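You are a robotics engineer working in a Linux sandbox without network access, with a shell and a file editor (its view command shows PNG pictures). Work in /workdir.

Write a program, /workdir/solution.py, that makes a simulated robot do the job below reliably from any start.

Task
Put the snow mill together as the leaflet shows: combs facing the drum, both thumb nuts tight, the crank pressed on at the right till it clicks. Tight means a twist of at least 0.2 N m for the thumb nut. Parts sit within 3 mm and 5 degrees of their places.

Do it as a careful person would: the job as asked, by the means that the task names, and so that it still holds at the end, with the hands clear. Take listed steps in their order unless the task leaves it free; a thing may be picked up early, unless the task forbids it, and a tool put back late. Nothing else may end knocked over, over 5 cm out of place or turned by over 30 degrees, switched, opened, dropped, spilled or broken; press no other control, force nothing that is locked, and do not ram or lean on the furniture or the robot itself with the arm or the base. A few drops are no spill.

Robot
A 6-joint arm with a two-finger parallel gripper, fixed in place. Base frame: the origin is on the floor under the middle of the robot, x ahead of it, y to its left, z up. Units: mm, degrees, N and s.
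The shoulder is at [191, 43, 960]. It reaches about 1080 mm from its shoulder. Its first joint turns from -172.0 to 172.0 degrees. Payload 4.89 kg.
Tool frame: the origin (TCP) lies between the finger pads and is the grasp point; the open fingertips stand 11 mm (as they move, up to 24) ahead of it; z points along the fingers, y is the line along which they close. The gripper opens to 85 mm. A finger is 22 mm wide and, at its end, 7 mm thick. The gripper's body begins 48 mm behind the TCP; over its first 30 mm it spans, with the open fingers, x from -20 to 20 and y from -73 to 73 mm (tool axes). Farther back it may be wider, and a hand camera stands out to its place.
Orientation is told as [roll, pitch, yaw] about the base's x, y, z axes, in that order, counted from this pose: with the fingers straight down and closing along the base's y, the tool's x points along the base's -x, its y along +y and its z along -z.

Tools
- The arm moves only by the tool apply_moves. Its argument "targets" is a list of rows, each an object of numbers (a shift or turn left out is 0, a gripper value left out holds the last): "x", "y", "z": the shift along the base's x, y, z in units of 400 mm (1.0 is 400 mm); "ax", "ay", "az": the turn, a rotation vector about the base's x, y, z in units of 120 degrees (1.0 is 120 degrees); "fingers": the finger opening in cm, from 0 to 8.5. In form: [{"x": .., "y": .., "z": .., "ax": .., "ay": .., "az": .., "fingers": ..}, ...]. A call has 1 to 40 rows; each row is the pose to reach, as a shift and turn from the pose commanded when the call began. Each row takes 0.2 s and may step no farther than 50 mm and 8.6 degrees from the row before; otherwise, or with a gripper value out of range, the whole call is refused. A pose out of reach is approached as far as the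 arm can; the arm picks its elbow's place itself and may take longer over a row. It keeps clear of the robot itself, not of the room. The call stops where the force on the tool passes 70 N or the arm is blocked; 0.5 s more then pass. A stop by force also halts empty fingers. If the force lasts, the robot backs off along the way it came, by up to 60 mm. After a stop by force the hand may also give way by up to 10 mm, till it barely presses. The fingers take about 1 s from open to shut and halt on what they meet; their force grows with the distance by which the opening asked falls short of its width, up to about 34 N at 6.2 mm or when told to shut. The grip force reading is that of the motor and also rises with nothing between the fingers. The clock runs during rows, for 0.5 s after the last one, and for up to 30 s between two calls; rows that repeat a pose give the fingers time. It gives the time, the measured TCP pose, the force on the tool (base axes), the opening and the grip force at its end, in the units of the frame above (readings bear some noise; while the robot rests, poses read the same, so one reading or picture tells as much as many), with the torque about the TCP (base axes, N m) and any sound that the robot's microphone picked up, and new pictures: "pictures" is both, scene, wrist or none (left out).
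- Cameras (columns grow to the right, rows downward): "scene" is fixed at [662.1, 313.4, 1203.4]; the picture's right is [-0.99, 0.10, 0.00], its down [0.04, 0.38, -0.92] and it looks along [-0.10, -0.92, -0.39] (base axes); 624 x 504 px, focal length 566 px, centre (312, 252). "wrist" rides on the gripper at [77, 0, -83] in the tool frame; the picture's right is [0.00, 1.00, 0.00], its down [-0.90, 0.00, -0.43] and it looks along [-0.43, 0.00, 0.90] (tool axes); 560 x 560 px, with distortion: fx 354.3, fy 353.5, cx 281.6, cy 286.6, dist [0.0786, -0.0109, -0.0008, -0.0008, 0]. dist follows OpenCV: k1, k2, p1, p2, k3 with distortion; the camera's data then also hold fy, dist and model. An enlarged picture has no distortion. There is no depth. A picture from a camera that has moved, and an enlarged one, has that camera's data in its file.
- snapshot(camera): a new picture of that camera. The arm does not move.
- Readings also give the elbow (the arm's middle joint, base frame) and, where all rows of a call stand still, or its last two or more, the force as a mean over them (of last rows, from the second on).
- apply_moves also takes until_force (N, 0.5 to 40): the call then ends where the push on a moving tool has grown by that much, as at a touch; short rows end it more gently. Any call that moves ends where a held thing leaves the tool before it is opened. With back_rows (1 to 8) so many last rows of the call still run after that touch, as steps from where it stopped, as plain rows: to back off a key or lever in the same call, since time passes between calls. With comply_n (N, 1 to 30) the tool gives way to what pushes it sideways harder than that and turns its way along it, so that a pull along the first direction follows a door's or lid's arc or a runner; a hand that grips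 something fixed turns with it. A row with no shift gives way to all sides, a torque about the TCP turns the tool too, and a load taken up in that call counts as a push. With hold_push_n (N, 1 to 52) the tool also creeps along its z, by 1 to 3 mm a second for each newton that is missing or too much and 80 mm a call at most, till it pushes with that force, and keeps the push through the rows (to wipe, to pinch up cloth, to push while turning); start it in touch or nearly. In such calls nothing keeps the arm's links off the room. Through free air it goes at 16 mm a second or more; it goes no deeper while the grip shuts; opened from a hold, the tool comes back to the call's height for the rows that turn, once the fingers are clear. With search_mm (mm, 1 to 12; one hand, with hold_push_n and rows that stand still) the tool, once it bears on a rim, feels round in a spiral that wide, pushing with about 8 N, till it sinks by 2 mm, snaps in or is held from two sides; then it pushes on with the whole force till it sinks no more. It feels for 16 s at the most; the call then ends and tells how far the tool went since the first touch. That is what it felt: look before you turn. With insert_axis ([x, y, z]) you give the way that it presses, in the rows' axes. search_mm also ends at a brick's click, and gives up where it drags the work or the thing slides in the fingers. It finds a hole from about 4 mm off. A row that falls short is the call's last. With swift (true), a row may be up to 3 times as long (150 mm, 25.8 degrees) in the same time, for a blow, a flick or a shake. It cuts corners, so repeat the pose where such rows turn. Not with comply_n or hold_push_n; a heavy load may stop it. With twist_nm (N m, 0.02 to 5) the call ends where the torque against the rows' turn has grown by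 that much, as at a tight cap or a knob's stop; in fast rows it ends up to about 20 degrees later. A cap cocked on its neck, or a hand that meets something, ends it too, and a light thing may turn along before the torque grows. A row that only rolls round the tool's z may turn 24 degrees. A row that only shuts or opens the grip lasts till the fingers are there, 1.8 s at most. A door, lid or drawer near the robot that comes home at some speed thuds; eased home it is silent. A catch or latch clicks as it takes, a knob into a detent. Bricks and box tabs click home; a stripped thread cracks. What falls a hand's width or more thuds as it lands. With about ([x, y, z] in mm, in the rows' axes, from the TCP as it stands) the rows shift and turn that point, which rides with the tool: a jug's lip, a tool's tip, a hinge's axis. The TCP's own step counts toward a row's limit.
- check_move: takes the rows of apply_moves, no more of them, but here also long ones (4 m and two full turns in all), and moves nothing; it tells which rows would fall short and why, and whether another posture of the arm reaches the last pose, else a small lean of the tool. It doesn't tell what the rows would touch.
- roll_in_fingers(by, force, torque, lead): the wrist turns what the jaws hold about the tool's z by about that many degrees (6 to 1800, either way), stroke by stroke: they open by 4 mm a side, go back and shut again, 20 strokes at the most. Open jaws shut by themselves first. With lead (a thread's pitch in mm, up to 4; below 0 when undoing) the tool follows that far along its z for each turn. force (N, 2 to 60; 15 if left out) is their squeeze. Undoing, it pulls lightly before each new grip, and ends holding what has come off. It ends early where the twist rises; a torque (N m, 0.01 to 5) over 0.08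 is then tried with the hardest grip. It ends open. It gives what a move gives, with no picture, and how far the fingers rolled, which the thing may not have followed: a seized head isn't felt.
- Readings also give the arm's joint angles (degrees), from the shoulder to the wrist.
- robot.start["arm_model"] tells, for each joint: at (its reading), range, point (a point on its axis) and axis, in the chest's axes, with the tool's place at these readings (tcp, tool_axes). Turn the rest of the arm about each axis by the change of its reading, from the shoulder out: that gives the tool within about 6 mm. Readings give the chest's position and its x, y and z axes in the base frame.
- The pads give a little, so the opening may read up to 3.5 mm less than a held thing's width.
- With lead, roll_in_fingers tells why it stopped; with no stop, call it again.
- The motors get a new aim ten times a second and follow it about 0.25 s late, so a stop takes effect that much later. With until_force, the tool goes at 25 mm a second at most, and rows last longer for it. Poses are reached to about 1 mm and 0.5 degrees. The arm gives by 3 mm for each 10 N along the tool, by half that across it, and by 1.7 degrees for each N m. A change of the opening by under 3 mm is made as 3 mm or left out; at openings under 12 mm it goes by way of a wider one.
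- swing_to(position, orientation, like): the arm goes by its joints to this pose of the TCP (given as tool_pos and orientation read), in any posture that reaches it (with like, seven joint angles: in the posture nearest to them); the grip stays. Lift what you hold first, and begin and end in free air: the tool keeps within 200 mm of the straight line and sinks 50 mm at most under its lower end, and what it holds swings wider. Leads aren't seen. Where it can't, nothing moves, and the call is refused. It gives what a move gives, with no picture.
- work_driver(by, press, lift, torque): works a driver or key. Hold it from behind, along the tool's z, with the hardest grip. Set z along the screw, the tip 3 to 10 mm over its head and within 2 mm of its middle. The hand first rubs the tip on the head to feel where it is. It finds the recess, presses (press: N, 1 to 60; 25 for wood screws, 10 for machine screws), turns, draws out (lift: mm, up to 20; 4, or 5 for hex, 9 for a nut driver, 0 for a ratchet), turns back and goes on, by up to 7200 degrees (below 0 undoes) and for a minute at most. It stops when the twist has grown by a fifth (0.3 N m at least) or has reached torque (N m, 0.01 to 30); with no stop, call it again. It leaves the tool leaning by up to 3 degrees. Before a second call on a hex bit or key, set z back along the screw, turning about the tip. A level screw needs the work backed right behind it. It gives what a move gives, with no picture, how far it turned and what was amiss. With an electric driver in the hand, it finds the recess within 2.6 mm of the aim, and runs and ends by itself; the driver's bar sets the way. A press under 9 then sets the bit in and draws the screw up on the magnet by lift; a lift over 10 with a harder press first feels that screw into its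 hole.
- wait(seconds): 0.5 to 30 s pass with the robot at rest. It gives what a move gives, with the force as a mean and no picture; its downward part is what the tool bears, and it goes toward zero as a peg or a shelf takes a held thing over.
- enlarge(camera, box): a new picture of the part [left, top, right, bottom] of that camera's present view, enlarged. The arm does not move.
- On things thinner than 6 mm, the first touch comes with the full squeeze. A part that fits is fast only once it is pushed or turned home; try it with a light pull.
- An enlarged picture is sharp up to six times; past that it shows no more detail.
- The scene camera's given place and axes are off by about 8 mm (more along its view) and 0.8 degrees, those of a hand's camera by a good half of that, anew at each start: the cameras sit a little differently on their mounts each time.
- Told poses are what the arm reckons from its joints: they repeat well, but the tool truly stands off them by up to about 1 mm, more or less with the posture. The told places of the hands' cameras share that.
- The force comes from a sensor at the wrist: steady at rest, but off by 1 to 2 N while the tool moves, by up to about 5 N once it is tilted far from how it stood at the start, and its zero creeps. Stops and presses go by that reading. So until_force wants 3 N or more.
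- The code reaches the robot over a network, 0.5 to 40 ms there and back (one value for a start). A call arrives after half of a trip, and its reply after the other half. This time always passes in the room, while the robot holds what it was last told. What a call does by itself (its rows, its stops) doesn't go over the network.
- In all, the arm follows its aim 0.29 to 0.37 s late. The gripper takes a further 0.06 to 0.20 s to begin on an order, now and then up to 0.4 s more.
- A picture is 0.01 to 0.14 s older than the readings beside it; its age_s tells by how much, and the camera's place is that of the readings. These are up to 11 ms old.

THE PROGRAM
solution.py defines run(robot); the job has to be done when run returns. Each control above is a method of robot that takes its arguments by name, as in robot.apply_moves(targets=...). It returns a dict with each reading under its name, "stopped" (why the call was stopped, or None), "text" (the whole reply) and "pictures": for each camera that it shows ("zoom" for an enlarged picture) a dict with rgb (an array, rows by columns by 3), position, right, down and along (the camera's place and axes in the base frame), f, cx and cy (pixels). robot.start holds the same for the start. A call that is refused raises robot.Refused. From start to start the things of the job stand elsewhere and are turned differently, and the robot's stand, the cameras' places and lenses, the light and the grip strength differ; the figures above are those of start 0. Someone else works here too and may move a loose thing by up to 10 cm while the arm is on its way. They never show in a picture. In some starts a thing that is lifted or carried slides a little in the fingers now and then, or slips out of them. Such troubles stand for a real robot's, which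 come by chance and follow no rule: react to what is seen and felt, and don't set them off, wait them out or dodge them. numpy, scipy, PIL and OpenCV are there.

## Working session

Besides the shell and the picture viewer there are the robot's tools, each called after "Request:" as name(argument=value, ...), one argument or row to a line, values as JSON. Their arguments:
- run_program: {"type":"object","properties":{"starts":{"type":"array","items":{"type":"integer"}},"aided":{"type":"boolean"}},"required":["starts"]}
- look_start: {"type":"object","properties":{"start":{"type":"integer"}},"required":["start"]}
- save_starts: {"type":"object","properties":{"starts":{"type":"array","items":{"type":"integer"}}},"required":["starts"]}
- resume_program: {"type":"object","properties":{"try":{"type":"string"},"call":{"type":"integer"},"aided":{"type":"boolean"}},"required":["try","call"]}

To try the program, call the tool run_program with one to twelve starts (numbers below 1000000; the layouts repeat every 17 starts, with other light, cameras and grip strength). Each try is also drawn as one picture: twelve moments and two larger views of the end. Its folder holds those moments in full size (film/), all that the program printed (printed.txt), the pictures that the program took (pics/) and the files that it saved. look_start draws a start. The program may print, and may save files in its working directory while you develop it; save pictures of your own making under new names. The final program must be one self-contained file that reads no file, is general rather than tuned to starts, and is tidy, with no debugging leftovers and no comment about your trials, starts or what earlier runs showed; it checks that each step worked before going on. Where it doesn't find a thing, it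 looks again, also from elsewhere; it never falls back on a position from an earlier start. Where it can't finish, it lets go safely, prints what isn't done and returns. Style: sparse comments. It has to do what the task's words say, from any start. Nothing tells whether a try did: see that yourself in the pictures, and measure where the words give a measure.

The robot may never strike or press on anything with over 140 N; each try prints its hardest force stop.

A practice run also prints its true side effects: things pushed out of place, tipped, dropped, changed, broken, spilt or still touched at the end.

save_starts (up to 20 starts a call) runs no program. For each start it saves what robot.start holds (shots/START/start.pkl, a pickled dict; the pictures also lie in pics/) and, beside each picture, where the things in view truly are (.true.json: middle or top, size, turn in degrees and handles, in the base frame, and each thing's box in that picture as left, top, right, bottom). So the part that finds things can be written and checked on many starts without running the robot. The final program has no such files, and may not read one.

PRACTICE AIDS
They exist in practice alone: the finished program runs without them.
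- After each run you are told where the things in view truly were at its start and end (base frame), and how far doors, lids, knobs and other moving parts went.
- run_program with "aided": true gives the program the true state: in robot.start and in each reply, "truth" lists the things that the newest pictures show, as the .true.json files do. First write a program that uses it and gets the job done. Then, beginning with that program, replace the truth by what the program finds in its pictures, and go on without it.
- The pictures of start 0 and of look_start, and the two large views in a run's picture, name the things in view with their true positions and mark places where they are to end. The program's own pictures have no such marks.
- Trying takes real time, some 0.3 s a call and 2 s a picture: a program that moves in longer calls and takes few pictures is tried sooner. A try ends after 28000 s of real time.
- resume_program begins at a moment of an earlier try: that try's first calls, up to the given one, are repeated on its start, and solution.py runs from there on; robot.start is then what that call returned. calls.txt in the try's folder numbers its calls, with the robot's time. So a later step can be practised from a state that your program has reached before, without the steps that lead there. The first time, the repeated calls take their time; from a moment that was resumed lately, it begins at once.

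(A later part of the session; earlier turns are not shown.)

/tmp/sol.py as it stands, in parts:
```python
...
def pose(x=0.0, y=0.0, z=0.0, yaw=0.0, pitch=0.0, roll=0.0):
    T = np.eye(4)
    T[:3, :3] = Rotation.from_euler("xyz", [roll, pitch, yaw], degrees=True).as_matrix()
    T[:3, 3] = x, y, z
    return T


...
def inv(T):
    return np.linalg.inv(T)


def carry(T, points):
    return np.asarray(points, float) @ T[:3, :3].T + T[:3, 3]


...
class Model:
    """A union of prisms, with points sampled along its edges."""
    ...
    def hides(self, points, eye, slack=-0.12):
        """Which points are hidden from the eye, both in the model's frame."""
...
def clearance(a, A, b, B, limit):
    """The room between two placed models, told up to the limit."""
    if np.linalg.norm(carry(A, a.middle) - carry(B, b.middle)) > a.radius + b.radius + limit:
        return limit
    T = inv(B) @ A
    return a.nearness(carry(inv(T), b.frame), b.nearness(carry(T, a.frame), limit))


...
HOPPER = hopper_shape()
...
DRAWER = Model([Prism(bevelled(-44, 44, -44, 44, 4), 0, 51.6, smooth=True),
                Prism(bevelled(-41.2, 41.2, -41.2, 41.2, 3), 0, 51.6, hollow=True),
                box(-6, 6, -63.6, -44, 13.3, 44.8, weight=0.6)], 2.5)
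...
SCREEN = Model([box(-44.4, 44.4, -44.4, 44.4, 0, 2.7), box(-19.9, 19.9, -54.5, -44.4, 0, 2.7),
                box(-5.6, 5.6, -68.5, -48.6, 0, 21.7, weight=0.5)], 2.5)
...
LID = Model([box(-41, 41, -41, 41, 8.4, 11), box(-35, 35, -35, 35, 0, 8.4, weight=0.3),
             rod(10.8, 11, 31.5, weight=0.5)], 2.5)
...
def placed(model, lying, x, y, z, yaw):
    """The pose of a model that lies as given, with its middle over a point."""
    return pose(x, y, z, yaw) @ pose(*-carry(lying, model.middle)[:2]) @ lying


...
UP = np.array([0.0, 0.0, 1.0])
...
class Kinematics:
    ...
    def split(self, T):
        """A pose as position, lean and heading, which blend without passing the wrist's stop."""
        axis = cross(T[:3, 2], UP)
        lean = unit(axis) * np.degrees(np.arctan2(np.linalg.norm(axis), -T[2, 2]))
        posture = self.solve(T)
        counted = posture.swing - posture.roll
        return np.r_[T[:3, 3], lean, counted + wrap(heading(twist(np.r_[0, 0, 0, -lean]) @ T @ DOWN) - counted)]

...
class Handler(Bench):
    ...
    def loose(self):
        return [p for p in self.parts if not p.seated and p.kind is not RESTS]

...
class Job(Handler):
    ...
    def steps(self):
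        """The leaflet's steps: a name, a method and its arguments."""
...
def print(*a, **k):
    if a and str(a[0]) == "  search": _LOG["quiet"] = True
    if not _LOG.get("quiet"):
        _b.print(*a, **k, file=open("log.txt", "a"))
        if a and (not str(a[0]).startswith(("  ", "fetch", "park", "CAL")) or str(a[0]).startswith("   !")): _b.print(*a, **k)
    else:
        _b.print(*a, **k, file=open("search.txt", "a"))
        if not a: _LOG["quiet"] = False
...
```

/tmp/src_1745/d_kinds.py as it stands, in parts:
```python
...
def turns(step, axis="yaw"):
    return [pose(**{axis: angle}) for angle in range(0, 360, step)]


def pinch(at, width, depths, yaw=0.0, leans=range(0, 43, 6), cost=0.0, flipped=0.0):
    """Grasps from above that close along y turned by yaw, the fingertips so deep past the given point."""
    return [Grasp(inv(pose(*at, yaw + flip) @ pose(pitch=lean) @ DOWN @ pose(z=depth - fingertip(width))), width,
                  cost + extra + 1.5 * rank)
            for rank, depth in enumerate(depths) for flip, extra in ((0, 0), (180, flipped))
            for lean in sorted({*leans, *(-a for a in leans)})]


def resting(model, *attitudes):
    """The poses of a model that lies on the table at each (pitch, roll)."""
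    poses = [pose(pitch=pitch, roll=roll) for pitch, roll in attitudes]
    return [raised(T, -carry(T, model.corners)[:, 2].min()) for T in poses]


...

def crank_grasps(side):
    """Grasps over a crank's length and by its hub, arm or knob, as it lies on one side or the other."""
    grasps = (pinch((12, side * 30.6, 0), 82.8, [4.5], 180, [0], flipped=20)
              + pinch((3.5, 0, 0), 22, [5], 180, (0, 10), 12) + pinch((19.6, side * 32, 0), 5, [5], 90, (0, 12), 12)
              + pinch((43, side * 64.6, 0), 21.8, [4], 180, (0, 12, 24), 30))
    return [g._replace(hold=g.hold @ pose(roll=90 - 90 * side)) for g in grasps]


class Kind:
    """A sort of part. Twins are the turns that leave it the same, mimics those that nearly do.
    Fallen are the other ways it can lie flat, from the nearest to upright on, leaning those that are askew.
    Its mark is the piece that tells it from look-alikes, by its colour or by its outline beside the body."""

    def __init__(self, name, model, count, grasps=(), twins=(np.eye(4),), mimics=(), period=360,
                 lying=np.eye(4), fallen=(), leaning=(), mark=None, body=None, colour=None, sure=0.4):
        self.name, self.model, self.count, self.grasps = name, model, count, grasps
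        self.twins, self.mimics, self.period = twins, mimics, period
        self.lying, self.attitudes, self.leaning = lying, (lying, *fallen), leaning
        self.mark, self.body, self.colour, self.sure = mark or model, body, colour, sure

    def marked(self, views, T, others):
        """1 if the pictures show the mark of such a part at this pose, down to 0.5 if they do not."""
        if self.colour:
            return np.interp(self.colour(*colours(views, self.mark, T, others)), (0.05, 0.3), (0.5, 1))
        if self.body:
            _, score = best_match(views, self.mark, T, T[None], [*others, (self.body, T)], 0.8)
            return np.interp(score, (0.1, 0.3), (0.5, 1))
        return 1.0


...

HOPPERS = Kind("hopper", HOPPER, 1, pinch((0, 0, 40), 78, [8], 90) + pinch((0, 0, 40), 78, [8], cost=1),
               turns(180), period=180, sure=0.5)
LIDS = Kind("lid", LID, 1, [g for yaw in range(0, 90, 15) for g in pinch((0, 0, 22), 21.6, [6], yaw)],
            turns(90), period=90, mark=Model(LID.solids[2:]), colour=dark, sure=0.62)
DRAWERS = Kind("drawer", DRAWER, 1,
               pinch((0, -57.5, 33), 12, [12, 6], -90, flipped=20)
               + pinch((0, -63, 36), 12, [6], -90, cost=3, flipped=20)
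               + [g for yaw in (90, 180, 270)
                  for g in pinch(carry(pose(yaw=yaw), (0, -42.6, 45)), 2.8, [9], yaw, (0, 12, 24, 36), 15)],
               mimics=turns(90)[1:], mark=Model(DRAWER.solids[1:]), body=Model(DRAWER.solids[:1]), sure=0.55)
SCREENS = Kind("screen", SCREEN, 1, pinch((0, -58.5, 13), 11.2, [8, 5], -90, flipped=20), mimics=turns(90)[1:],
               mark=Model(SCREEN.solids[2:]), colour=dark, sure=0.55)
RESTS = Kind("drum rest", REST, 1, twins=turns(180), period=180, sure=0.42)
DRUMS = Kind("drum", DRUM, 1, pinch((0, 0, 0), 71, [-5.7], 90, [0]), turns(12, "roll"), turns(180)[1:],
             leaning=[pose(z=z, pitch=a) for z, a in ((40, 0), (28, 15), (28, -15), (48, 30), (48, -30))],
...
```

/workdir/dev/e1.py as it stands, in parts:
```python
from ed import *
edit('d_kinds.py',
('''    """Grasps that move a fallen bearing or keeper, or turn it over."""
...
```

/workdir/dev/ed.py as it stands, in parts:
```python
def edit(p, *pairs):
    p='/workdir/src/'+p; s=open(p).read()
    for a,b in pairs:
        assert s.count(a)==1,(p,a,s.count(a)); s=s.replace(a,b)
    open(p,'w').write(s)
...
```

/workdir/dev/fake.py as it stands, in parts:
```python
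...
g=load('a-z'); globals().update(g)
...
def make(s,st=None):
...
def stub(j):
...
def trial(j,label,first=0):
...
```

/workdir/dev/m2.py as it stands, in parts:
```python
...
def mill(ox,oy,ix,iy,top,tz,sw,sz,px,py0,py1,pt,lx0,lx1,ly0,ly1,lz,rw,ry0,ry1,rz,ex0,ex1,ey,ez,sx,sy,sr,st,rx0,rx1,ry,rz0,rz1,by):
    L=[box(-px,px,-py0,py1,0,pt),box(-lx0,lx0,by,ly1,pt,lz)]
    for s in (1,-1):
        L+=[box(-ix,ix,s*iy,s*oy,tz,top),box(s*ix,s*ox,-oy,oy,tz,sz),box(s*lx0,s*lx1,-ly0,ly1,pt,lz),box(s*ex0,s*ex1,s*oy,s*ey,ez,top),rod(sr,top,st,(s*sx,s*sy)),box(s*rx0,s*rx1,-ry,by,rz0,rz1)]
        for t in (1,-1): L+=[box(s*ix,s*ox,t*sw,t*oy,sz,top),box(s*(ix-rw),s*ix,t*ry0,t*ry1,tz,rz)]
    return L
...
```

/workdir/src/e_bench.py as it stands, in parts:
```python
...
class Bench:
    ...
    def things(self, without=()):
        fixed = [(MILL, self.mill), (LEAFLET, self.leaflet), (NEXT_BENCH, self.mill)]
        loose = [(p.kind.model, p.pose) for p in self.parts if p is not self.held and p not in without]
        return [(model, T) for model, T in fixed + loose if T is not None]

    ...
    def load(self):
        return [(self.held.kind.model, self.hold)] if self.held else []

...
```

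```bash
cd /workdir; cat src/c_vision.py
```

```text
# ---------------------------------------------------------------- vision

class View:
    """An undistorted picture, with the camera's pose and, for the hand camera, the tool's."""

    def __init__(self, picture, camera, tool=None, width=None):
        self.rgb = np.ascontiguousarray(picture["rgb"])
        self.f, self.centre = picture["f"], np.array([picture["cx"], picture["cy"]]) - 0.5
        self.camera, self.tool, self.width = camera, tool, width
        self.size = np.array(self.rgb.shape[1::-1])
        self.image = cv2.GaussianBlur(self.rgb.astype(np.float32), (0, 0), 0.8)
        steps = np.linalg.norm(np.diff(self.image, axis=1), axis=2)
        self.grain, self.fields = max(0.6, float(np.median(steps[steps > 0.05]))), {}

    def project(self, local):
        return local[..., :2] / np.maximum(local[..., 2:], 1.0) * self.f + self.centre

    def pixel(self, points):
        return self.project(carry(inv(self.camera), points))

    def inside(self, pixels, border=4):
        return np.all((pixels >= border) & (pixels < self.size - border - 1), axis=-1)

    def shows(self, model, T):
        return self.inside(self.pixel(carry(T, model.frame[::16]))).any()

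    def hand(self):
        return [] if self.tool is None else [(gripper(self.width), self.tool)]

    def mask(self, things):
        """The pixels that these (model, pose) pairs cover."""
        mask = np.zeros(self.rgb.shape[:2], np.uint8)
        for model, T in things:
            for solid in model.solids:
                local = carry(inv(self.camera) @ T, solid.corners)
                if local[:, 2].min() > 8:
                    cv2.fillConvexPoly(mask, cv2.convexHull(np.int32(self.project(local).round())), 1)
        return mask

    def field(self, shrink, blur):
        """The direction field, in hundredths."""
        if (shrink, blur) not in self.fields:
            small = cv2.resize(self.image, None, fx=1 / shrink, fy=1 / shrink, interpolation=cv2.INTER_AREA)
            if shrink > 1:
                small = cv2.GaussianBlur(small, (0, 0), 0.7)
            field = cv2.resize(direction_field(small, 2.5 * self.grain, blur), tuple(self.size))
            self.fields[shrink, blur] = np.int8(np.round(100 * field))
        return self.fields[shrink, blur]

    def nearest_edges(self, pixels, normals, radius):
        """For each pixel, the offset along its normal to the likeliest edge, and that edge's weight."""
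        stride = 0.5 if radius < 8 else 1.0
        offsets = np.arange(-radius - 2, radius + 2.01, stride)
        along = normals[:, ::-1] * [-1, 1]
        at = (pixels[:, None, None] + offsets[:, None, None] * normals[:, None, None]
              + np.arange(-2, 3)[:, None] * along[:, None, None]).reshape(len(pixels), -1, 2)
        strip = cv2.remap(self.image, at.astype(np.float32), None, cv2.INTER_LINEAR, borderMode=cv2.BORDER_REPLICATE)
        strip = strip.reshape(len(pixels), len(offsets), 5, 3).mean(2)
        slope = np.linalg.norm(strip[:, 2:] - strip[:, :-2], axis=2) / (2 * stride)
        left, mid, right, offsets = slope[:, :-2], slope[:, 1:-1], slope[:, 2:], offsets[2:-2]
        strength = mid / (mid + 5 * self.grain) * ((mid > left) & (mid >= right) & (mid > 1.6 * self.grain))
        best = np.arange(len(pixels)), np.argmax(strength * np.exp(-1.4 * (offsets / radius) ** 2), axis=1)
        bend = np.minimum(left[best] - 2 * mid[best] + right[best], -1e-6)
        return offsets[best[1]] + np.clip(0.5 * (left - right)[best] / bend, -1, 1) * stride, strength[best]


def direction_field(image, floor, blur):
    """Edge directions as doubled-angle vectors, near 1 long on any clear edge."""
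    gx, gy = (cv2.Sobel(image, cv2.CV_32F, k, 1 - k, scale=0.125) for k in (1, 0))
    xx, yy, xy = (cv2.transform(a * b, np.ones((1, 3))) for a, b in ((gx, gx), (gy, gy), (gx, gy)))
    return cv2.GaussianBlur(np.dstack([xx - yy, 2 * xy]) / (xx + yy + floor ** 2)[..., None], (0, 0), blur)


class Outline:
    """The edges of a model that a view should show, given the things that may hide them."""

    def __init__(self, view, model, T, others=(), hand=True, border=4):
        eye = view.camera[:3, 3]
        index = model.showing(carry(inv(T), eye))
        world = carry(T, model.points[index])
        keep = view.inside(view.pixel(world), border)
        keep &= np.abs(np.sum(unit(eye - world) * (model.tangents[index] @ T[:3, :3].T), 1)) < 0.97
        sight = unit(carry(T, model.middle) - eye)
        for other, O in list(others) + (view.hand() if hand else []):
            if np.linalg.norm(cross(carry(O, other.middle) - eye, sight)) < other.radius + model.radius:
                keep[keep] = ~other.hides(carry(inv(O), world[keep]), carry(inv(O), eye), slack=0.2)
        index = index[keep]
        self.view, self.points = view, model.points[index]
        self.tangents, self.weights = model.tangents[index], model.weights[index]
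        self.scale = view.f / np.linalg.norm(carry(T, model.middle) - eye)

    def project(self, local, pick=slice(None)):
        """Pixels and edge normals for one model-to-camera transform, or for a stack of them."""
        turn, shift = np.swapaxes(local[..., :3, :3], -1, -2), local[..., None, :3, 3]
        pixels = self.view.project(self.points[pick] @ turn + shift)
        ahead = self.view.project((self.points[pick] + 0.1 * self.tangents[pick]) @ turn + shift)
        return pixels, unit(ahead - pixels)[..., ::-1] * [-1, 1]

    def match(self, poses, blur):
        """Weighted sum of the edge evidence for each of a stack of poses."""
        pick = slice(None, None, 1 + len(self.points) // 160)
        pixels, n = self.project(inv(self.view.camera) @ poses, pick)
        col, row = np.moveaxis(np.clip(pixels.round().astype(int), 0, self.view.size - 1), -1, 0)
        shrink = max(1, round(self.scale / 2.2))
        field = self.view.field(shrink, max(0.7, round(blur * self.scale / shrink * 2) / 2))[row, col] / 100
        evidence = field[..., 0] * (n[..., 0] ** 2 - n[..., 1] ** 2) + field[..., 1] * 2 * n[..., 0] * n[..., 1]
        return evidence * self.view.inside(pixels) @ self.weights[pick] * pick.step


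def grid(*axes):
    """Twists on a grid; each axis is (index, reach, step)."""
    twists = np.zeros((1, 6))
    for index, reach, step in axes:
        values = np.arange(-round(reach / step), round(reach / step) + 1) * step
        twists = (twists[:, None] + values[:, None] * np.eye(6)[index]).reshape(-1, 6)
    stack = np.tile(np.eye(4), (len(twists), 1, 1))
    stack[:, :3, :3] = Rotation.from_rotvec(twists[:, 3:], degrees=True).as_matrix()
    stack[:, :3, 3] = twists[:, :3]
    return stack


def best_match(views, model, T, poses, others=(), blur=0.5):
    """The pose near T that the pictures bear out best, and its score."""
    outlines = [o for o in (Outline(v, model, T, others) for v in views if v.shows(model, T)) if len(o.points)]
    if not outlines:
        return T, 0.0
    seen = max(sum(o.weights.sum() for o in outlines), 0.12 * model.weights.sum())
    scores = sum(o.match(poses, blur) for o in outlines) / seen
    return poses[np.argmax(scores)], float(scores.max())


def adjust(outlines, place, sigma, reaches):
    """Robust least squares on edge distances. place(x) gives each outline's model-to-camera transform."""
    sigma = np.maximum(np.array(sigma, float), 1e-4)
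    x, support = np.zeros(len(sigma)), 0.0
    live = [k for k, o in enumerate(outlines) if len(o.points)]
    for reach in reaches if live else ():
        now, nudged = place(x), [place(x + 0.01 * e) for e in np.eye(len(x))]
        rows = []
        for k in live:
            o = outlines[k]
            pixels, normals = o.project(now[k])
            radius = int(reach * o.scale + 2)
            miss, strength = o.view.nearest_edges(pixels, normals, radius)
            moved = o.project(np.array([n[k] for n in nudged]))[0]
            slopes = np.sum((moved - pixels) * normals, 2).T / 0.01
            noise = np.full(len(miss), 0.5 + 0.08 * o.scale)
            rows.append(np.c_[miss, strength, o.weights, noise, np.full(len(miss), radius), slopes])
        rows = np.vstack(rows)
        (miss, strength, length, noise, radius), J = rows[:, :5].T, rows[:, 5:]
        step = np.zeros(len(x))
        for k in range(7):
            error = miss - J @ step
            w = strength * length / 6 / noise ** 2 / (1 + (error / np.maximum(noise, radius / (1.5 + k))) ** 2) ** 2
            step = np.linalg.solve(J.T @ (J * w[:, None]) + np.diag(sigma ** -2), J.T @ (w * miss) - x / sigma ** 2)
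        x = x + step
        support = np.sum(length * ((np.abs(miss - J @ step) < 1.5 * noise) & (strength > 0))) / length.sum()
    return x, float(support)


def refine(views, model, T, sigma, others=(), reaches=(1.5, 0.8, 0.4, 0.2), axes=None):
    """Fits a model's pose. sigma gives its freedom along and about the axes (default: level, at its middle)."""
    if axes is None:
        axes = pose(*carry(T, model.middle))
    rest, views = inv(axes) @ T, [v for v in views if v.shows(model, T)]
    outlines = [Outline(v, model, T, others) for v in views]
    eyes = [inv(v.camera) @ axes for v in views]
    x, support = adjust(outlines, lambda x: [e @ twist(x) @ rest for e in eyes], sigma, reaches)
    return axes @ twist(x) @ rest, support


def placed(model, lying, x, y, z, yaw):
    """The pose of a model that lies as given, with its middle over a point."""
    return pose(x, y, z, yaw) @ pose(*-carry(lying, model.middle)[:2]) @ lying


class TableMap:
    """Pictures laid onto level planes over a patch of the table, for finding shapes at any place and turn."""

    STEP, BINS, MARGIN = 2.0, 12, 60

    def __init__(self, views, origin, xs, ys, others=()):
        self.views, self.origin, self.corner = views, origin, np.array([xs[0], ys[0]])
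        self.size = tuple(int(2 * (high - low) / self.STEP) for low, high in (xs, ys))
        self.clear = [1 - cv2.dilate(v.mask(list(others) + v.hand()), np.ones((7, 7))) for v in views]
        self.levels = {}

    def laid(self, height):
        """Each picture on the plane at this height, with a mask of where it shows that plane."""
        for view, clear in zip(self.views, self.clear):
            A = inv(view.camera) @ self.origin @ pose(*self.corner, height)
            K = np.array([[view.f, 0, view.centre[0]], [0, view.f, view.centre[1]], [0, 0, 1]])
            H = K @ np.c_[A[:3, :2] * self.STEP / 2, A[:3, 3]]
            size, flags = self.size, cv2.WARP_INVERSE_MAP | cv2.INTER_LINEAR
            seen = cv2.erode(cv2.warpPerspective(clear, H, size, flags=flags), np.ones((5, 5)))
            yield view, cv2.warpPerspective(view.image, H, size, flags=flags), seen.astype(np.float32)

    def level(self, height):
        if height not in self.levels:
            total, count = 0.0, 0.35
            for view, image, seen in self.laid(height):
                total = total + direction_field(image, 3.5 * view.grain, 0.8)[::2, ::2] * seen[::2, ::2, None]
                count = count + seen[::2, ::2]
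            field = np.pad(total / count[..., None], ((self.MARGIN,) * 2,) * 2 + ((0, 0),))
            angles = np.arange(self.BINS) * 2 * np.pi / self.BINS
            self.levels[height] = [np.int8(field @ np.float32([np.cos(a), np.sin(a)]) * 100) for a in angles]
        return self.levels[height]

    def clumps(self):
        """Where sharp edges crowd together, the densest place first."""
        total, count = np.zeros(self.size[::-1]), 0.35
        for _, image, seen in self.laid(12):
            total, count = total + np.linalg.norm(direction_field(image, 16, 0.8), axis=2) * seen, count + seen
        density = cv2.GaussianBlur(total / count, (0, 0), 12)
        peaks = np.argwhere((density == ndimage.maximum_filter(density, 41)) & (density > 0.1))
        return [self.corner + self.STEP / 2 * p[::-1] for p in sorted(peaks, key=lambda p: -density[tuple(p)])]

    def find(self, model, lying, period, count):
        """The likeliest poses of a model that lies as given and looks the same after each period of turn."""
        index = model.showing(carry(inv(lying), [0.3, 0.2, 3000]))
        points, along = carry(lying, model.points[index]), model.tangents[index] @ lying[:3, :3].T
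        share = np.cumsum(model.weights[index] * (np.hypot(*along[:, :2].T) > 0.6))
        pick = np.searchsorted(share, (np.arange(90) + 0.5) / 90 * share[-1])
        points, along = points[pick], along[pick]
        centre = carry(lying, model.middle) * [1, 1, 0]
        planes = [self.level(int(round(z / 4)) * 4) for z in points[:, 2]]
        rows, cols = np.array(planes[0][0].shape) - 2 * self.MARGIN
        yaws = np.linspace(0, period, int(np.ceil(period / np.clip(170 / model.radius, 2.5, 8))), endpoint=False)
        peaks = []
        for sector in np.array_split(yaws, max(1, period // 90)):
            best, turn = np.full((rows, cols), -30000, np.int16), np.zeros((rows, cols), np.float32)
            for yaw in sector:
                cells = np.int32(np.round(carry(pose(yaw=yaw), points - centre)[:, :2] / self.STEP)) + self.MARGIN
                bins = np.round((np.degrees(np.arctan2(along[:, 1], along[:, 0])) + yaw + 90) / 180 * self.BINS)
                score = np.zeros((rows, cols), np.int16)
                for plane, (c, r), b in zip(planes, cells, np.int32(bins) % self.BINS):
                    score += plane[b][r:r + rows, c:c + cols]
                turn[score > best] = yaw
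                best = np.maximum(best, score)
            r, c = np.nonzero((best == ndimage.maximum_filter(best, 7)) & (best > 700))
            peaks += zip(best[r, c], self.corner[0] + self.STEP * c, self.corner[1] + self.STEP * r, turn[r, c])
        peaks.sort(reverse=True)
        return [self.origin @ placed(model, lying, x, y, 0, yaw) for _, x, y, yaw in peaks[:count]]


def teal(rgb):
    hue, saturation, value = np.moveaxis(cv2.cvtColor(cv2.GaussianBlur(rgb, (0, 0), 1), cv2.COLOR_RGB2HSV), -1, 0)
    return (hue > 76) & (hue < 100) & (saturation > 75) & (value > 14)


def colours(views, model, T, others=()):
    """A placed model's pixels, and how bright each is beside what lies around the model."""
    pixels, shades = [np.zeros((0, 3))], [np.zeros(0)]
    for view in views:
        own, hidden = view.mask([(model, T)]), view.mask(view.hand())
        ring = cv2.dilate(own, np.ones((31, 31))) > (own | hidden)
        for other, O in others:
            if np.linalg.norm(carry(O, other.middle) - view.camera[:3, 3]) < np.linalg.norm((T - view.camera)[:3, 3]):
                hidden |= view.mask([(other, O)])
        if ring.any():
            pixels.append(view.image[own > hidden])
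            shades.append(pixels[-1].sum(1) / (np.percentile(view.image[ring].sum(1), 70) + 1))
    return np.vstack(pixels), np.concatenate(shades)


def brassy(pixels, _):
    _, green, blue = pixels[pixels.min(1) < 235].T
    return np.sum((green - blue) / (green + blue + 20) > 0.19) / (len(green) + 1)


def dark(pixels, shades):
    return np.sum(shades < 0.62) / (len(shades) + 1) - brassy(pixels, shades)


def around(model, T, poses):
    """T moved by each of these motions about the model's middle."""
    middle = pose(*carry(T, model.middle))
    return middle @ poses @ inv(middle) @ T


def apart(model, A, B):
    """How far apart a model's middle is at two poses."""
    return np.linalg.norm(carry(A, model.middle) - carry(B, model.middle))


def propped(views, model, T, others):
    """The pose near T of a part that may lie askew on something."""
    for search, blur in ((grid((0, 4, 2), (1, 4, 2), (2, 10, 2)), 1.2), (grid((3, 20, 4), (4, 20, 4), (5, 8, 4)), 1.0),
                         (grid((0, 2, 1), (1, 2, 1), (2, 3, 1)), 0.8), (grid((3, 6, 2), (4, 6, 2), (5, 4, 2)), 0.6)):
        T = best_match(views, model, T, around(model, T, search), others, blur)[0]
    return refine(views, model, T, [1.5, 1.5, 2, 3, 3, 3], others)[0]


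def sighting(view, model, T):
    """Where a model stands by this one picture, however the camera may be off."""
    axes = shifted(view.camera, carry(T, model.middle) - view.camera[:3, 3])
    for search, blur in ((grid((0, 16, 2), (1, 16, 2), (2, 16, 4)), 1.5),
                         (grid((0, 2, 1), (1, 2, 1), (2, 4, 2), (5, 2, 1)), 0.6)):
        T = best_match([view], model, T, axes @ search @ inv(axes) @ T, blur=blur)[0]
    return refine([view], model, T, [2, 2, 3, 0.8, 0.8, 0.8], reaches=(2, 1.5, 1, 0.6, 0.3), axes=axes)


def calibration(views, pads, mill, mount):
    """The mill's pose and the hand camera's mount that suit pictures of the mill and of the finger pads."""
    def remount(mount):
        for view in views + pads:
            view.camera = view.tool @ mount

    def misfit(x):
        goal = carry(mill @ twist(x[6:]), marks)
        misses = [(carry(tool @ mount @ twist(x[:6]) @ T, marks) - goal) * support ** 2 for tool, T, support in seen]
        return np.r_[np.ravel(misses), x / [4, 4, 4, 0.8, 0.8, 0.8, 8, 8, 10, 0.12, 0.12, 1.5]]

    def place(x):
        eye, moved = inv(mount @ twist(x[:6])), mill @ twist(x[6:12])
        return ([eye @ inv(view.tool) @ shifted(moved, play) for view, play in zip(views, x[13:].reshape(-1, 3))]
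                + [eye @ np.diag([1, 1 + x[12] / 100, 1, 1])] * len(pads))

    def pad_outlines():
        return [Outline(view, gripper(view.width), view.tool, hand=False) for view in pads]

    marks = MILL.corners[::25]
    seen = [(view.tool, inv(view.camera) @ T, support) for view in views for T, support in [sighting(view, MILL, mill)]]
    x = optimize.least_squares(misfit, np.zeros(12), loss="soft_l1").x
    mount, mill = mount @ twist(x[:6]), mill @ twist(x[6:])
    remount(mount)
    # Turning about the vertical leaves the camera's height open: the pads settle it.
    lifts = grid((2, 16, 0.5))
    lift = lifts[np.argmax(sum(o.match(o.view.tool @ lifts, 0.4) for o in pad_outlines()))]
    mount, mill = inv(lift) @ mount, lift @ mill
    for reaches in ((1.5, 1, 0.7), (0.7, 0.4, 0.2)):
        remount(mount)
        sigma = [2, 2, 2, 0.5, 0.5, 0.5, 2, 2, 2, 0.1, 0.1, 0.5, 0.5] + [0.2] * 3 * len(views)
        x, support = adjust([Outline(view, MILL, mill) for view in views] + pad_outlines(), place, sigma, reaches)
        mount, mill = mount @ twist(x[:6]), mill @ twist(x[6:12])
    return mill, mount, support
```

```bash
cd /workdir; grep -n -B12 -A10 "hopper slipped" runs/051_start170/log.txt | cut -c1-220; grep -E "^(104[3-9]|1050)\b" runs/051_start170/calls.txt | cut -c1-300; ls runs/051_start170 runs/051_start170/film; grep -n -B6 -A8 "hopper slipped" runs/048_start149/log.txt | cut -c1-220
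```

```text
177-  regard [0.32 0.56 0.5  0.46] [-0.41  0.01 -0.27 -0.27  0.39  0.01] [-0.19 -0.07  0.38]
178-  mill [ 0.26  0.31  0.22 -0.04 -0.01 -0.02] 0.81
179-  lower [0. 0.] [-0.49  0.09  7.95  0.21 -0.2   0.25]
180-  lower [-0.55  0.  ] [-0.86 -0.2  19.55  0.21 -0.1   0.25]
181-  lower [ 0.   -0.55] [-0.56 -0.54  4.95  0.21 -0.2   0.25]
182-  confirm keeper [-0.23 -0.3  -0.21  0.    0.04  0.33] 0.88 0.43
183-  == step 9 call 1027 view 141
184-fetch hopper 0.1 0 85.0
185-  locate hopper 0.73 [-0.01 -0.1  -0.84 -0.04 -0.   -0.13]
186-  grip hopper 78.1 78 [-0.9  0.5  2.4]
187-   ~ 1804.5 1048 {'stopped': 'stopped in row 10: the held thing left the tool; the commanded pose is now the measured one'}
188-   ! the arm stopped short: stopped in row 10: the held thing left the tool; the commanded pose is now the measured one (call 1048, view 142)
189:   ! the hopper slipped out of the fingers (call 1048, view 142)
190-  review thumb nut 0.74 [ 0.38 -0.12  0.03 -0.    0.    0.36]
191-  review thumb nut 0.85 [-0.18 -0.12 -0.06 -0.   -0.    0.22]
192-  review crank 0.48 [ 0.7   0.35  0.07  0.01 -0.01  0.3 ]
193-  clumps [array([202.,  75.,   0.])]
194-   ! no way to bring the hopper to the mill (call 1073, view 148)
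195-  review lid 0.89 [-0.48  0.05 -0.37  0.   -0.    0.28]
196-  review thumb nut 0.9 [-0.98 -0.2  -0.16  0.01  0.   -4.34]
197-  review crank 0.73 [ 0.3  -1.01 -0.18 -0.    0.   -0.11]
198-  review hopper 0.72 [ 0.49  0.24  0.36  0.01 -0.   -0.03]
199-   ! no way to bring the hopper to the mill (call 1082, view 150)
1043 1797.5 s apply_moves
1044 1798.9 s apply_moves
1045 1800.2 s apply_moves
1046 1801.2 s apply_moves
1047 1802.1 s check_move
1048 1804.5 s apply_moves
1049 1806.0 s apply_moves
1050 1806.0 s check_move
runs/051_start170:
calls.txt
film
film.png
log.pkl
log.txt
pics
printed.txt
search.txt
solution.py
views.bin

runs/051_start170/film:
00_0s.png
01_43s.png
02_107s.png
03_175s.png
04_270s.png
05_441s.png
06_677s.png
07_842s.png
08_1041s.png
09_1281s.png
10_1579s.png
11_1933s.png
135-  == step 9 call 792 view 120
136-fetch hopper 0.3 0 85.0
137-  locate hopper 0.84 [-1.22 -0.27  0.33 -0.04 -0.02 -0.11]
138-  grip hopper 78.1 78 [-0.8  1.2  1.1]
139-   ~ 1386.8 813 {'stopped': 'stopped in row 4: the held thing left the tool; the commanded pose is now the measured one'}
140-   ! the arm stopped short: stopped in row 4: the held thing left the tool; the commanded pose is now the measured one (call 813, view 121)
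141:   ! the hopper slipped out of the fingers (call 813, view 121)
142-  review lid 0.92 [ 0.06 -2.08  0.28 -0.01 -0.    0.1 ]
143-  review crank 0.64 [ 0.49  1.46  0.08 -0.    0.   -0.09]
144-  clumps [array([159.,  61.,   0.])]
145-fetch hopper 0.3 0 85.0
146-  locate hopper 0.84 [ 0.07 -0.25 -0.07 -0.02 -0.01  0.03]
147-  grip hopper 78.1 78 [-0.7  0.9  0.8]
148-  regard [0.42 0.74 0.81] [-0.17  0.07  2.71  0.07 -0.19  0.36] [-0.66  0.26 -0.8 ]
149-  mill [ 0.1   0.06  0.12  0.01  0.   -0.01] 0.79
```

```bash
cd /workdir; rm -rf /tmp/src_1900; cp -r src /tmp/src_1900; cat dev/resume.py; cat dev/fallen.py; cat dev/redrop.py | head -40; cat dev/hunt.py | head -40
```

```text
# resume.py RUN FIRST [LAST]: builds a solution.py that goes on from the start of step FIRST of that run
from common import *
import subprocess
L=pickle.load(open(rundir(sys.argv[1])+'/log.pkl','rb')); k=int(sys.argv[2]); last=int(sys.argv[3]) if len(sys.argv)>3 else 99
st=L['states'][k]; s=int(sys.argv[1].split('start')[1]); w=pickle.load(open(f'/workdir/shots/{s%17}/start.pkl','rb'))['pictures']['wrist']
r=lambda a:'np.array(%s)'%np.asarray(a).tolist()
open('/tmp/res.py','w').write(f'''
def _run(robot):
    robot.start.setdefault("pictures", {{}})["wrist"] = dict(rgb=np.zeros((560, 560, 3)), f={w['f']}, cx={w['cx']}, cy={w['cy']})
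    job = Job(robot)
    job.mill, job.leaflet, job.arm.mount, job.ground = {r(st['mill'])}, {r(st['leaflet'])}, {r(st['mount'])}, np.float32({r(st['ground'])})
    job.reserved = [(RUNWAY, job.mill), (CRANK_ROOM, job.mill)]
    for name, T, seated in [{', '.join('(%r, %s, %r)'%(n,r(T),z) for n,T,z in st['parts'])}]:
        job.parts.append(Part(next(k for k in KINDS if k.name == name), T)); job.parts[-1].seated = seated
    for k in KINDS: k.count = sum(p.kind is k for p in job.parts)
    for name, step, *arguments in list(job.steps())[{k}:{last+1}]:
        job.attempt(step, *arguments)
''')
subprocess.run(['/workdir/build.sh','/tmp/res.py']); print('resume at call',st['call'])
# planner test: a part of some kind has fallen at random places and attitudes
from fake import *
def one(s,seed,names):
    rng=np.random.default_rng(seed); L=pickle.load(open(rundir(f'start{s}')+'/log.pkl','rb')) if 0 else None
    st=ALL[s]; idx={'bearing':(2,3),'comb':(4,5),'keeper':(7,8),'thumb nut':(10,11),'drum':(6,),'crank':(12,),'lid':(13,),'hopper':(9,),'screen':(1,),'drawer':(0,)}
    name=names[rng.integers(len(names))]; k=idx[name][-1]
    j=stub(make(s,st[k])); part=[p for p in j.loose() if p.kind.name==name][0]; kind=part.kind
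    while True:
        a=rng.integers(len(kind.attitudes[1:])); xy=carry(inv(j.mill),part.pose[:3,3])[:2]*rng.uniform(.5,1)+rng.normal(0,30,2)
        T=j.mill@pose(*xy,0,rng.uniform(0,360))@kind.attitudes[1:][a]
        if all(clearance(kind.model,T,*t,5)>1 for t in j.things([part])) and xy[1]>-250: break
    part.pose=T; steps=list(j.steps()); j.steps=lambda:steps[:k+1]
    return trial(j,f'{s}/{seed} {name} att{a} {xy.round()}',k)
ALL={}
for r in sorted(glob.glob('/workdir/runs/02[35]_*')):
    st=pickle.load(open(r+'/log.pkl','rb'))['states']
    if len(st)>=14 and len(st[0]['parts'])==15: ALL[int(r.split('start')[1])]=st
if __name__=='__main__':
    for seed in range(int(sys.argv[1]),int(sys.argv[2])): one(sorted(ALL)[seed%len(ALL)],seed,sys.argv[3].split(','))
# redrop.py RUN N [STEPS]: builds a solution.py that goes on after the N-th deliberate drop of that run
from common import *
import subprocess,re
run=rundir(sys.argv[1]); step=0; drops=[]
for l in open(run+'/log.txt'):
    if l.startswith('  == step'): step=int(l.split()[2])
    m=re.match(r'  DROP (.*) row.*at \[(.*)\] height.*call (\d+)',l)
    if m: drops.append((step,m[1],[float(x) for x in m[2].split()],int(m[3])))
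step,name,at,call=drops[int(sys.argv[2])]
subprocess.run(['./py','resume.py',sys.argv[1],str(step),str(step+int(sys.argv[3]) if len(sys.argv)>3 else step)],stdout=subprocess.DEVNULL)
s=open('/tmp/res.py').read()
s=s.replace("    for name, step, *arguments in",f'''    job.doubt = carry(job.mill, {at})
    job.parts.remove(min((p for p in job.loose() if p.kind.name == {name!r}), key=lambda p: np.linalg.norm(p.pose[:3, 3] - job.doubt)))
    for name, step, *arguments in''')
open('/tmp/res.py','w').write(s); subprocess.run(['/workdir/build.sh','/tmp/res.py']); print(name,at,'resume at call',call)
# offline test of the hunt on the pictures taken after a drop
from fake import *
import re,io,contextlib
def cases(run):
    out=[]; step=None
    for l in open(rundir(run)+'/log.txt'):
        if l.startswith('  == step'): step=int(l.split()[2])
        m=re.match(r'  DROP (.*) row.*at \[(.*)\].*view (\d+)',l)
        if m: out.append(dict(step=step,name=m[1],at=np.array(m[2].split(),float),view=int(m[3]),true=[]))
        m=re.match(r"  TRUE \[(.*?)\].*tilt': (\d+)",l)
        if m: out[-1]['true'].append((np.array(m[1].split(),float),int(m[2])))
    return out
def test(run,c,V,L,verbose=False):
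    st=L['states'][c['step']]; j=make(int(run.split('start')[1]),st); j.arm.mount=st['mount']
    kind=next(k for k in KINDS if k.name==c['name']); n=kind.count
    nxt=L['states'][min(c['step']+1,len(L['states'])-1)]
    mine=[p for p in j.loose() if p.kind is kind]
    if not c['true'] or not mine: return
    t,tl=min(c['true'],key=lambda t:min(0,-min(np.linalg.norm(carry(inv(j.mill)@p.pose,kind.model.middle)-t[0]) for p in j.parts if p.kind is kind))+1000*(t[0][2]>100))
    if t[2]<-100: return
    j.parts.remove(min(mine,key=lambda p:np.linalg.norm(carry(inv(j.mill),p.pose[:3,3])-c['at'])))
    j.missing=lambda:[kind] if sum(p.kind is kind for p in j.parts)<n else []
    wide=[V[c['view']+i] for i in range(2)]; j.review(wide) if 0 else None
    end=min(len(L['views']),c['view']+(30 if nxt is st or nxt['call']-st['call']>400 else 5))
    def circle(point,reach):
        vs=[V[i] for i in range(c['view'],end) if V[i].width>80 and V[i].inside(V[i].pixel(point),60)]
        vs.sort(key=lambda v:-v.f/np.linalg.norm(v.camera[:3,3]-point)); return vs[:4]
    j.circle=circle; before=list(j.parts); t0=time.time(); out=io.StringIO()
    with contextlib.redirect_stdout(out): j.hunt(wide,(c['at'][0]-190,c['at'][0]+190),(c['at'][1]-190,c['at'][1]+190),[])
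    new=[p for p in j.parts if p not in before]
    print(run[9:],c['view'],c['name'],'T',t,tl,'|',*[f"err {carry(inv(j.mill)@p.pose,kind.model.middle).round()-t} up {p.pose[2,:3].round(2)}" for p in new] or ['NONE'],round(time.time()-t0),'s',*[l.split('[')[1][:9] for l in out.getvalue().splitlines() if l],flush=True)
    return j,new,wide
if __name__=='__main__':
    for run in sys.argv[2:]:
        V,L=views(g,run)
        for c in cases(run):
            if sys.argv[1]=='all' or c['name'] in sys.argv[1].split(','): test(run,c,V,L); V.clear()
```

```bash
cd /workdir/dev; cat > /tmp/e.py <<'E'
from ed import edit
edit('d_kinds.py',
("""def crank_grasps(side):""",
'''def flange_grasps():
    """Grasps on an upturned hopper's wall and flange that the fingers can leave once it lies on its side."""
    return [g for g in pinch((-18, 41.15, 2), 9.7, [10], 0, (135, 145, 158), 9) if g.hold[2, 0] < 0]


def crank_grasps(side):'''),
("""    Fallen are the other ways it can lie flat, from the nearest to upright on, leaning those that are askew.
""","""    Fallen are the other ways it can be laid down, from the nearest to upright on, leaning those that are askew.
"""),
("""        if self.colour:
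""","""        if self.body and self.body.hides(self.mark.middle[None], carry(inv(T), T[:3, 3] + 900 * UP))[0]:
            return 0.9
        if self.colour:
"""),
("""HOPPERS = Kind("hopper", HOPPER, 1, pinch((0, 0, 40), 78, [8], 90) + pinch((0, 0, 40), 78, [8], cost=1),
               turns(180), period=180, sure=0.5)
LIDS = Kind("lid", LID, 1, [g for yaw in range(0, 90, 15) for g in pinch((0, 0, 22), 21.6, [6], yaw)],
            turns(90), period=90, mark=Model(LID.solids[2:]), colour=dark, sure=0.62)
""","""HOPPERS = Kind("hopper", HOPPER, 1,
               pinch((0, 0, 40), 78, [8], 90) + pinch((0, 0, 40), 78, [8], cost=1)
               + pinch((0, 0, 40), 78, [8], 0, [55], 9) + flange_grasps(),
               turns(180), period=180, fallen=resting(HOPPER, (110.4, 0), (0, 180)), sure=0.5)
# An upturned lid or screen is stood on its edge, past the tipping point, and sinks flat by itself.
LIDS = Kind("lid", LID, 1,
            [g for yaw in range(0, 90, 15) for g in pinch((0, 0, 22), 21.6, [6], yaw)]
            + pinch((0, 0, 9.7), 82, [-12], 0, [90], 9) + pinch((0, 0, 9.7), 82, [6], 0, [163], 9),
            turns(90), period=90, fallen=resting(LID, (34, 0), (145.8, 0), (180, 0)),
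            mark=Model(LID.solids[2:]), body=Model(LID.solids[:2]), colour=dark, sure=0.62)
"""),
("""               + pinch((0, -63, 36), 12, [6], -90, cost=3, flipped=20)
""","""               + pinch((0, -63, 36), 12, [6], -90, cost=3, flipped=20) + pinch((0, -58, 29), 12, [6], -90, (45, 135), 9)
"""),
("""(0, 12, 24, 36), 15)],
               mimics=turns(90)[1:], mark""","""range(0, 49, 12), 15)],
               mimics=turns(90)[1:], fallen=resting(DRAWER, (0, -90), (90, 0), (-90, 0), (0, 180)),
               mark"""),
("""SCREENS = Kind("screen", SCREEN, 1, pinch((0, -58.5, 13), 11.2, [8, 5], -90, flipped=20), mimics=turns(90)[1:],
""","""SCREENS = Kind("screen", SCREEN, 1,
               pinch((0, -58.5, 13), 11.2, [8, 5], -90, flipped=20) + pinch((0, -63, 11), 11.2, [3], -90, [112], 9),
               mimics=turns(90)[1:], fallen=resting(SCREEN, (0, -55), (0, -168.5)),
"""))
E
./py /tmp/e.py; cat > fallen2.py <<'E'
from fake import *
import multiprocessing as mp
ALL={}
for r in sorted(glob.glob('/workdir/runs/0[45][158]_*')):
    try: st=pickle.load(open(r+'/log.pkl','rb'))['states']
    except Exception: continue
    if len(st)>=14 and len(st[0]['parts'])==15 and '041' not in r: ALL[int(r.split('start')[1])%17]=st
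def one(a):
    seed,name,att=a; s=sorted(ALL)[seed%len(ALL)]
    rng=np.random.default_rng(seed); st=ALL[s]; k={'lid':13,'hopper':9,'screen':1,'drawer':0}[name]
    j=stub(make(s,st[k])); part=[p for p in j.loose() if p.kind.name==name][0]; kind=part.kind
    while True:
        xy=carry(inv(j.mill),part.pose[:3,3])[:2]*rng.uniform(.5,1)+rng.normal(0,30,2)
        T=j.mill@placed(kind.model,kind.attitudes[att],*xy,0,rng.uniform(0,360))
        if all(clearance(kind.model,T,*t,5)>1 for t in j.things([part])) and xy[1]>-250: break
    part.pose=T; steps=list(j.steps()); j.steps=lambda:steps[:k+1]
    j.offset=lambda *a,**k: np.eye(4)
    sd=j.set_down
    def set_down(spot):
        p=j.held; sd(spot)
        if p.kind in (LIDS,SCREENS) and 0.3<spot[2,2]<0.9: print('TIP'); p.pose=p.pose@inv(p.kind.attitudes[1])
    j.set_down=set_down
    return trial(j,f'{s}/{seed} {name} att{att} {xy.round()}',k)
if __name__=='__main__':
    jobs=[(seed,n.split(':')[0],int(n.split(':')[1])) for n in sys.argv[3:] for seed in range(int(sys.argv[1]),int(sys.argv[2]))]
    with mp.Pool(2) as P: print(np.mean(P.map(one,jobs,1)))
E
time ./py fallen2.py 0 8 hopper:2 hopper:1 2>&1 | cut -c1-260
```

```text
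1/1 hopper att2 [190.  59.] 135 s; park hopper ; park hopper ; park hopper ; park hopper ; park hopper ; park hopper ; park hopper ; park hopper ; park hopper ; park hopper ; FAIL hopper Failed('no way to bring the hopper to the mill') ['drop_in', 'fetch', 'ar
0/0 hopper att2 [156.  76.] 140 s; park hopper ; park hopper ; park hopper ; park hopper ; park hopper ; park hopper ; park hopper ; park hopper ; park hopper ; park hopper ; FAIL hopper Failed('no way to bring the hopper to the mill') ['drop_in', 'fetch', 'ar
2/2 hopper att2 [152.  50.] 122 s; park hopper ; park hopper ; park hopper ; park hopper ; park hopper ; park hopper ; park hopper ; park hopper ; park hopper ; park hopper ; FAIL hopper Failed('no way to bring the hopper to the mill') ['drop_in', 'fetch', 'ar
3/3 hopper att2 [282.  66.] 128 s; park hopper ; park hopper ; park hopper ; park hopper ; park hopper ; park hopper ; park hopper ; park hopper ; park hopper ; park hopper ; FAIL hopper Failed('no way to bring the hopper to the mill') ['drop_in', 'fetch', 'ar
4/4 hopper att2 [236. 126.] 20 s; FAIL hopper Failed('no way to bring the hopper to the mill') ['drop_in', 'fetch', 'arrange']
5/5 hopper att2 [149.  59.] 21 s; park hopper ; FAIL hopper Failed('no clear way for the hand') ['drop_in', 'fetch', 'arrange', '<genexpr>', 'regrasp', 'park', 'set_down', 'set_down', 'travel']
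7/7 hopper att2 [135.  55.] 123 s; park hopper ; park hopper ; park hopper ; park hopper ; park hopper ; park hopper ; park hopper ; park hopper ; park hopper ; park hopper ; FAIL hopper Failed('no way to bring the hopper to the mill') ['drop_in', 'fetch', 'ar
6/6 hopper att2 [260. -24.] 155 s; park hopper ; park hopper ; park hopper ; park hopper ; park hopper ; park hopper ; park hopper ; park hopper ; park hopper ; park hopper ; FAIL hopper Failed('no way to bring the hopper to the mill') ['drop_in', 'fetch', 'ar
0/0 hopper att1 [156.  76.] 40 s; FAIL hopper Failed('no way to bring the hopper to the mill') ['drop_in', 'fetch', 'arrange']
1/1 hopper att1 [190.  59.] 30 s; FAIL hopper Failed('no way to bring the hopper to the mill') ['drop_in', 'fetch', 'arrange']
2/2 hopper att1 [152.  50.] 33 s; FAIL hopper Failed('no way to bring the hopper to the mill') ['drop_in', 'fetch', 'arrange']
3/3 hopper att1 [282.  66.] 35 s; FAIL hopper Failed('no way to bring the hopper to the mill') ['drop_in', 'fetch', 'arrange']
4/4 hopper att1 [200.  44.] 23 s; FAIL hopper Failed('no way to bring the hopper to the mill') ['drop_in', 'fetch', 'arrange']
5/5 hopper att1 [198.  59.] 40 s; FAIL hopper Failed('no way to bring the hopper to the mill') ['drop_in', 'fetch', 'arrange']
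6/6 hopper att1 [262.  99.] 37 s; FAIL hopper Failed('no way to bring the hopper to the mill') ['drop_in', 'fetch', 'arrange']
7/7 hopper att1 [135.  55.] 33 s; FAIL hopper Failed('no way to bring the hopper to the mill') ['drop_in', 'fetch', 'arrange']
0.0
real	9m31.352s
user	18m28.589s
sys	0m0.308s
```

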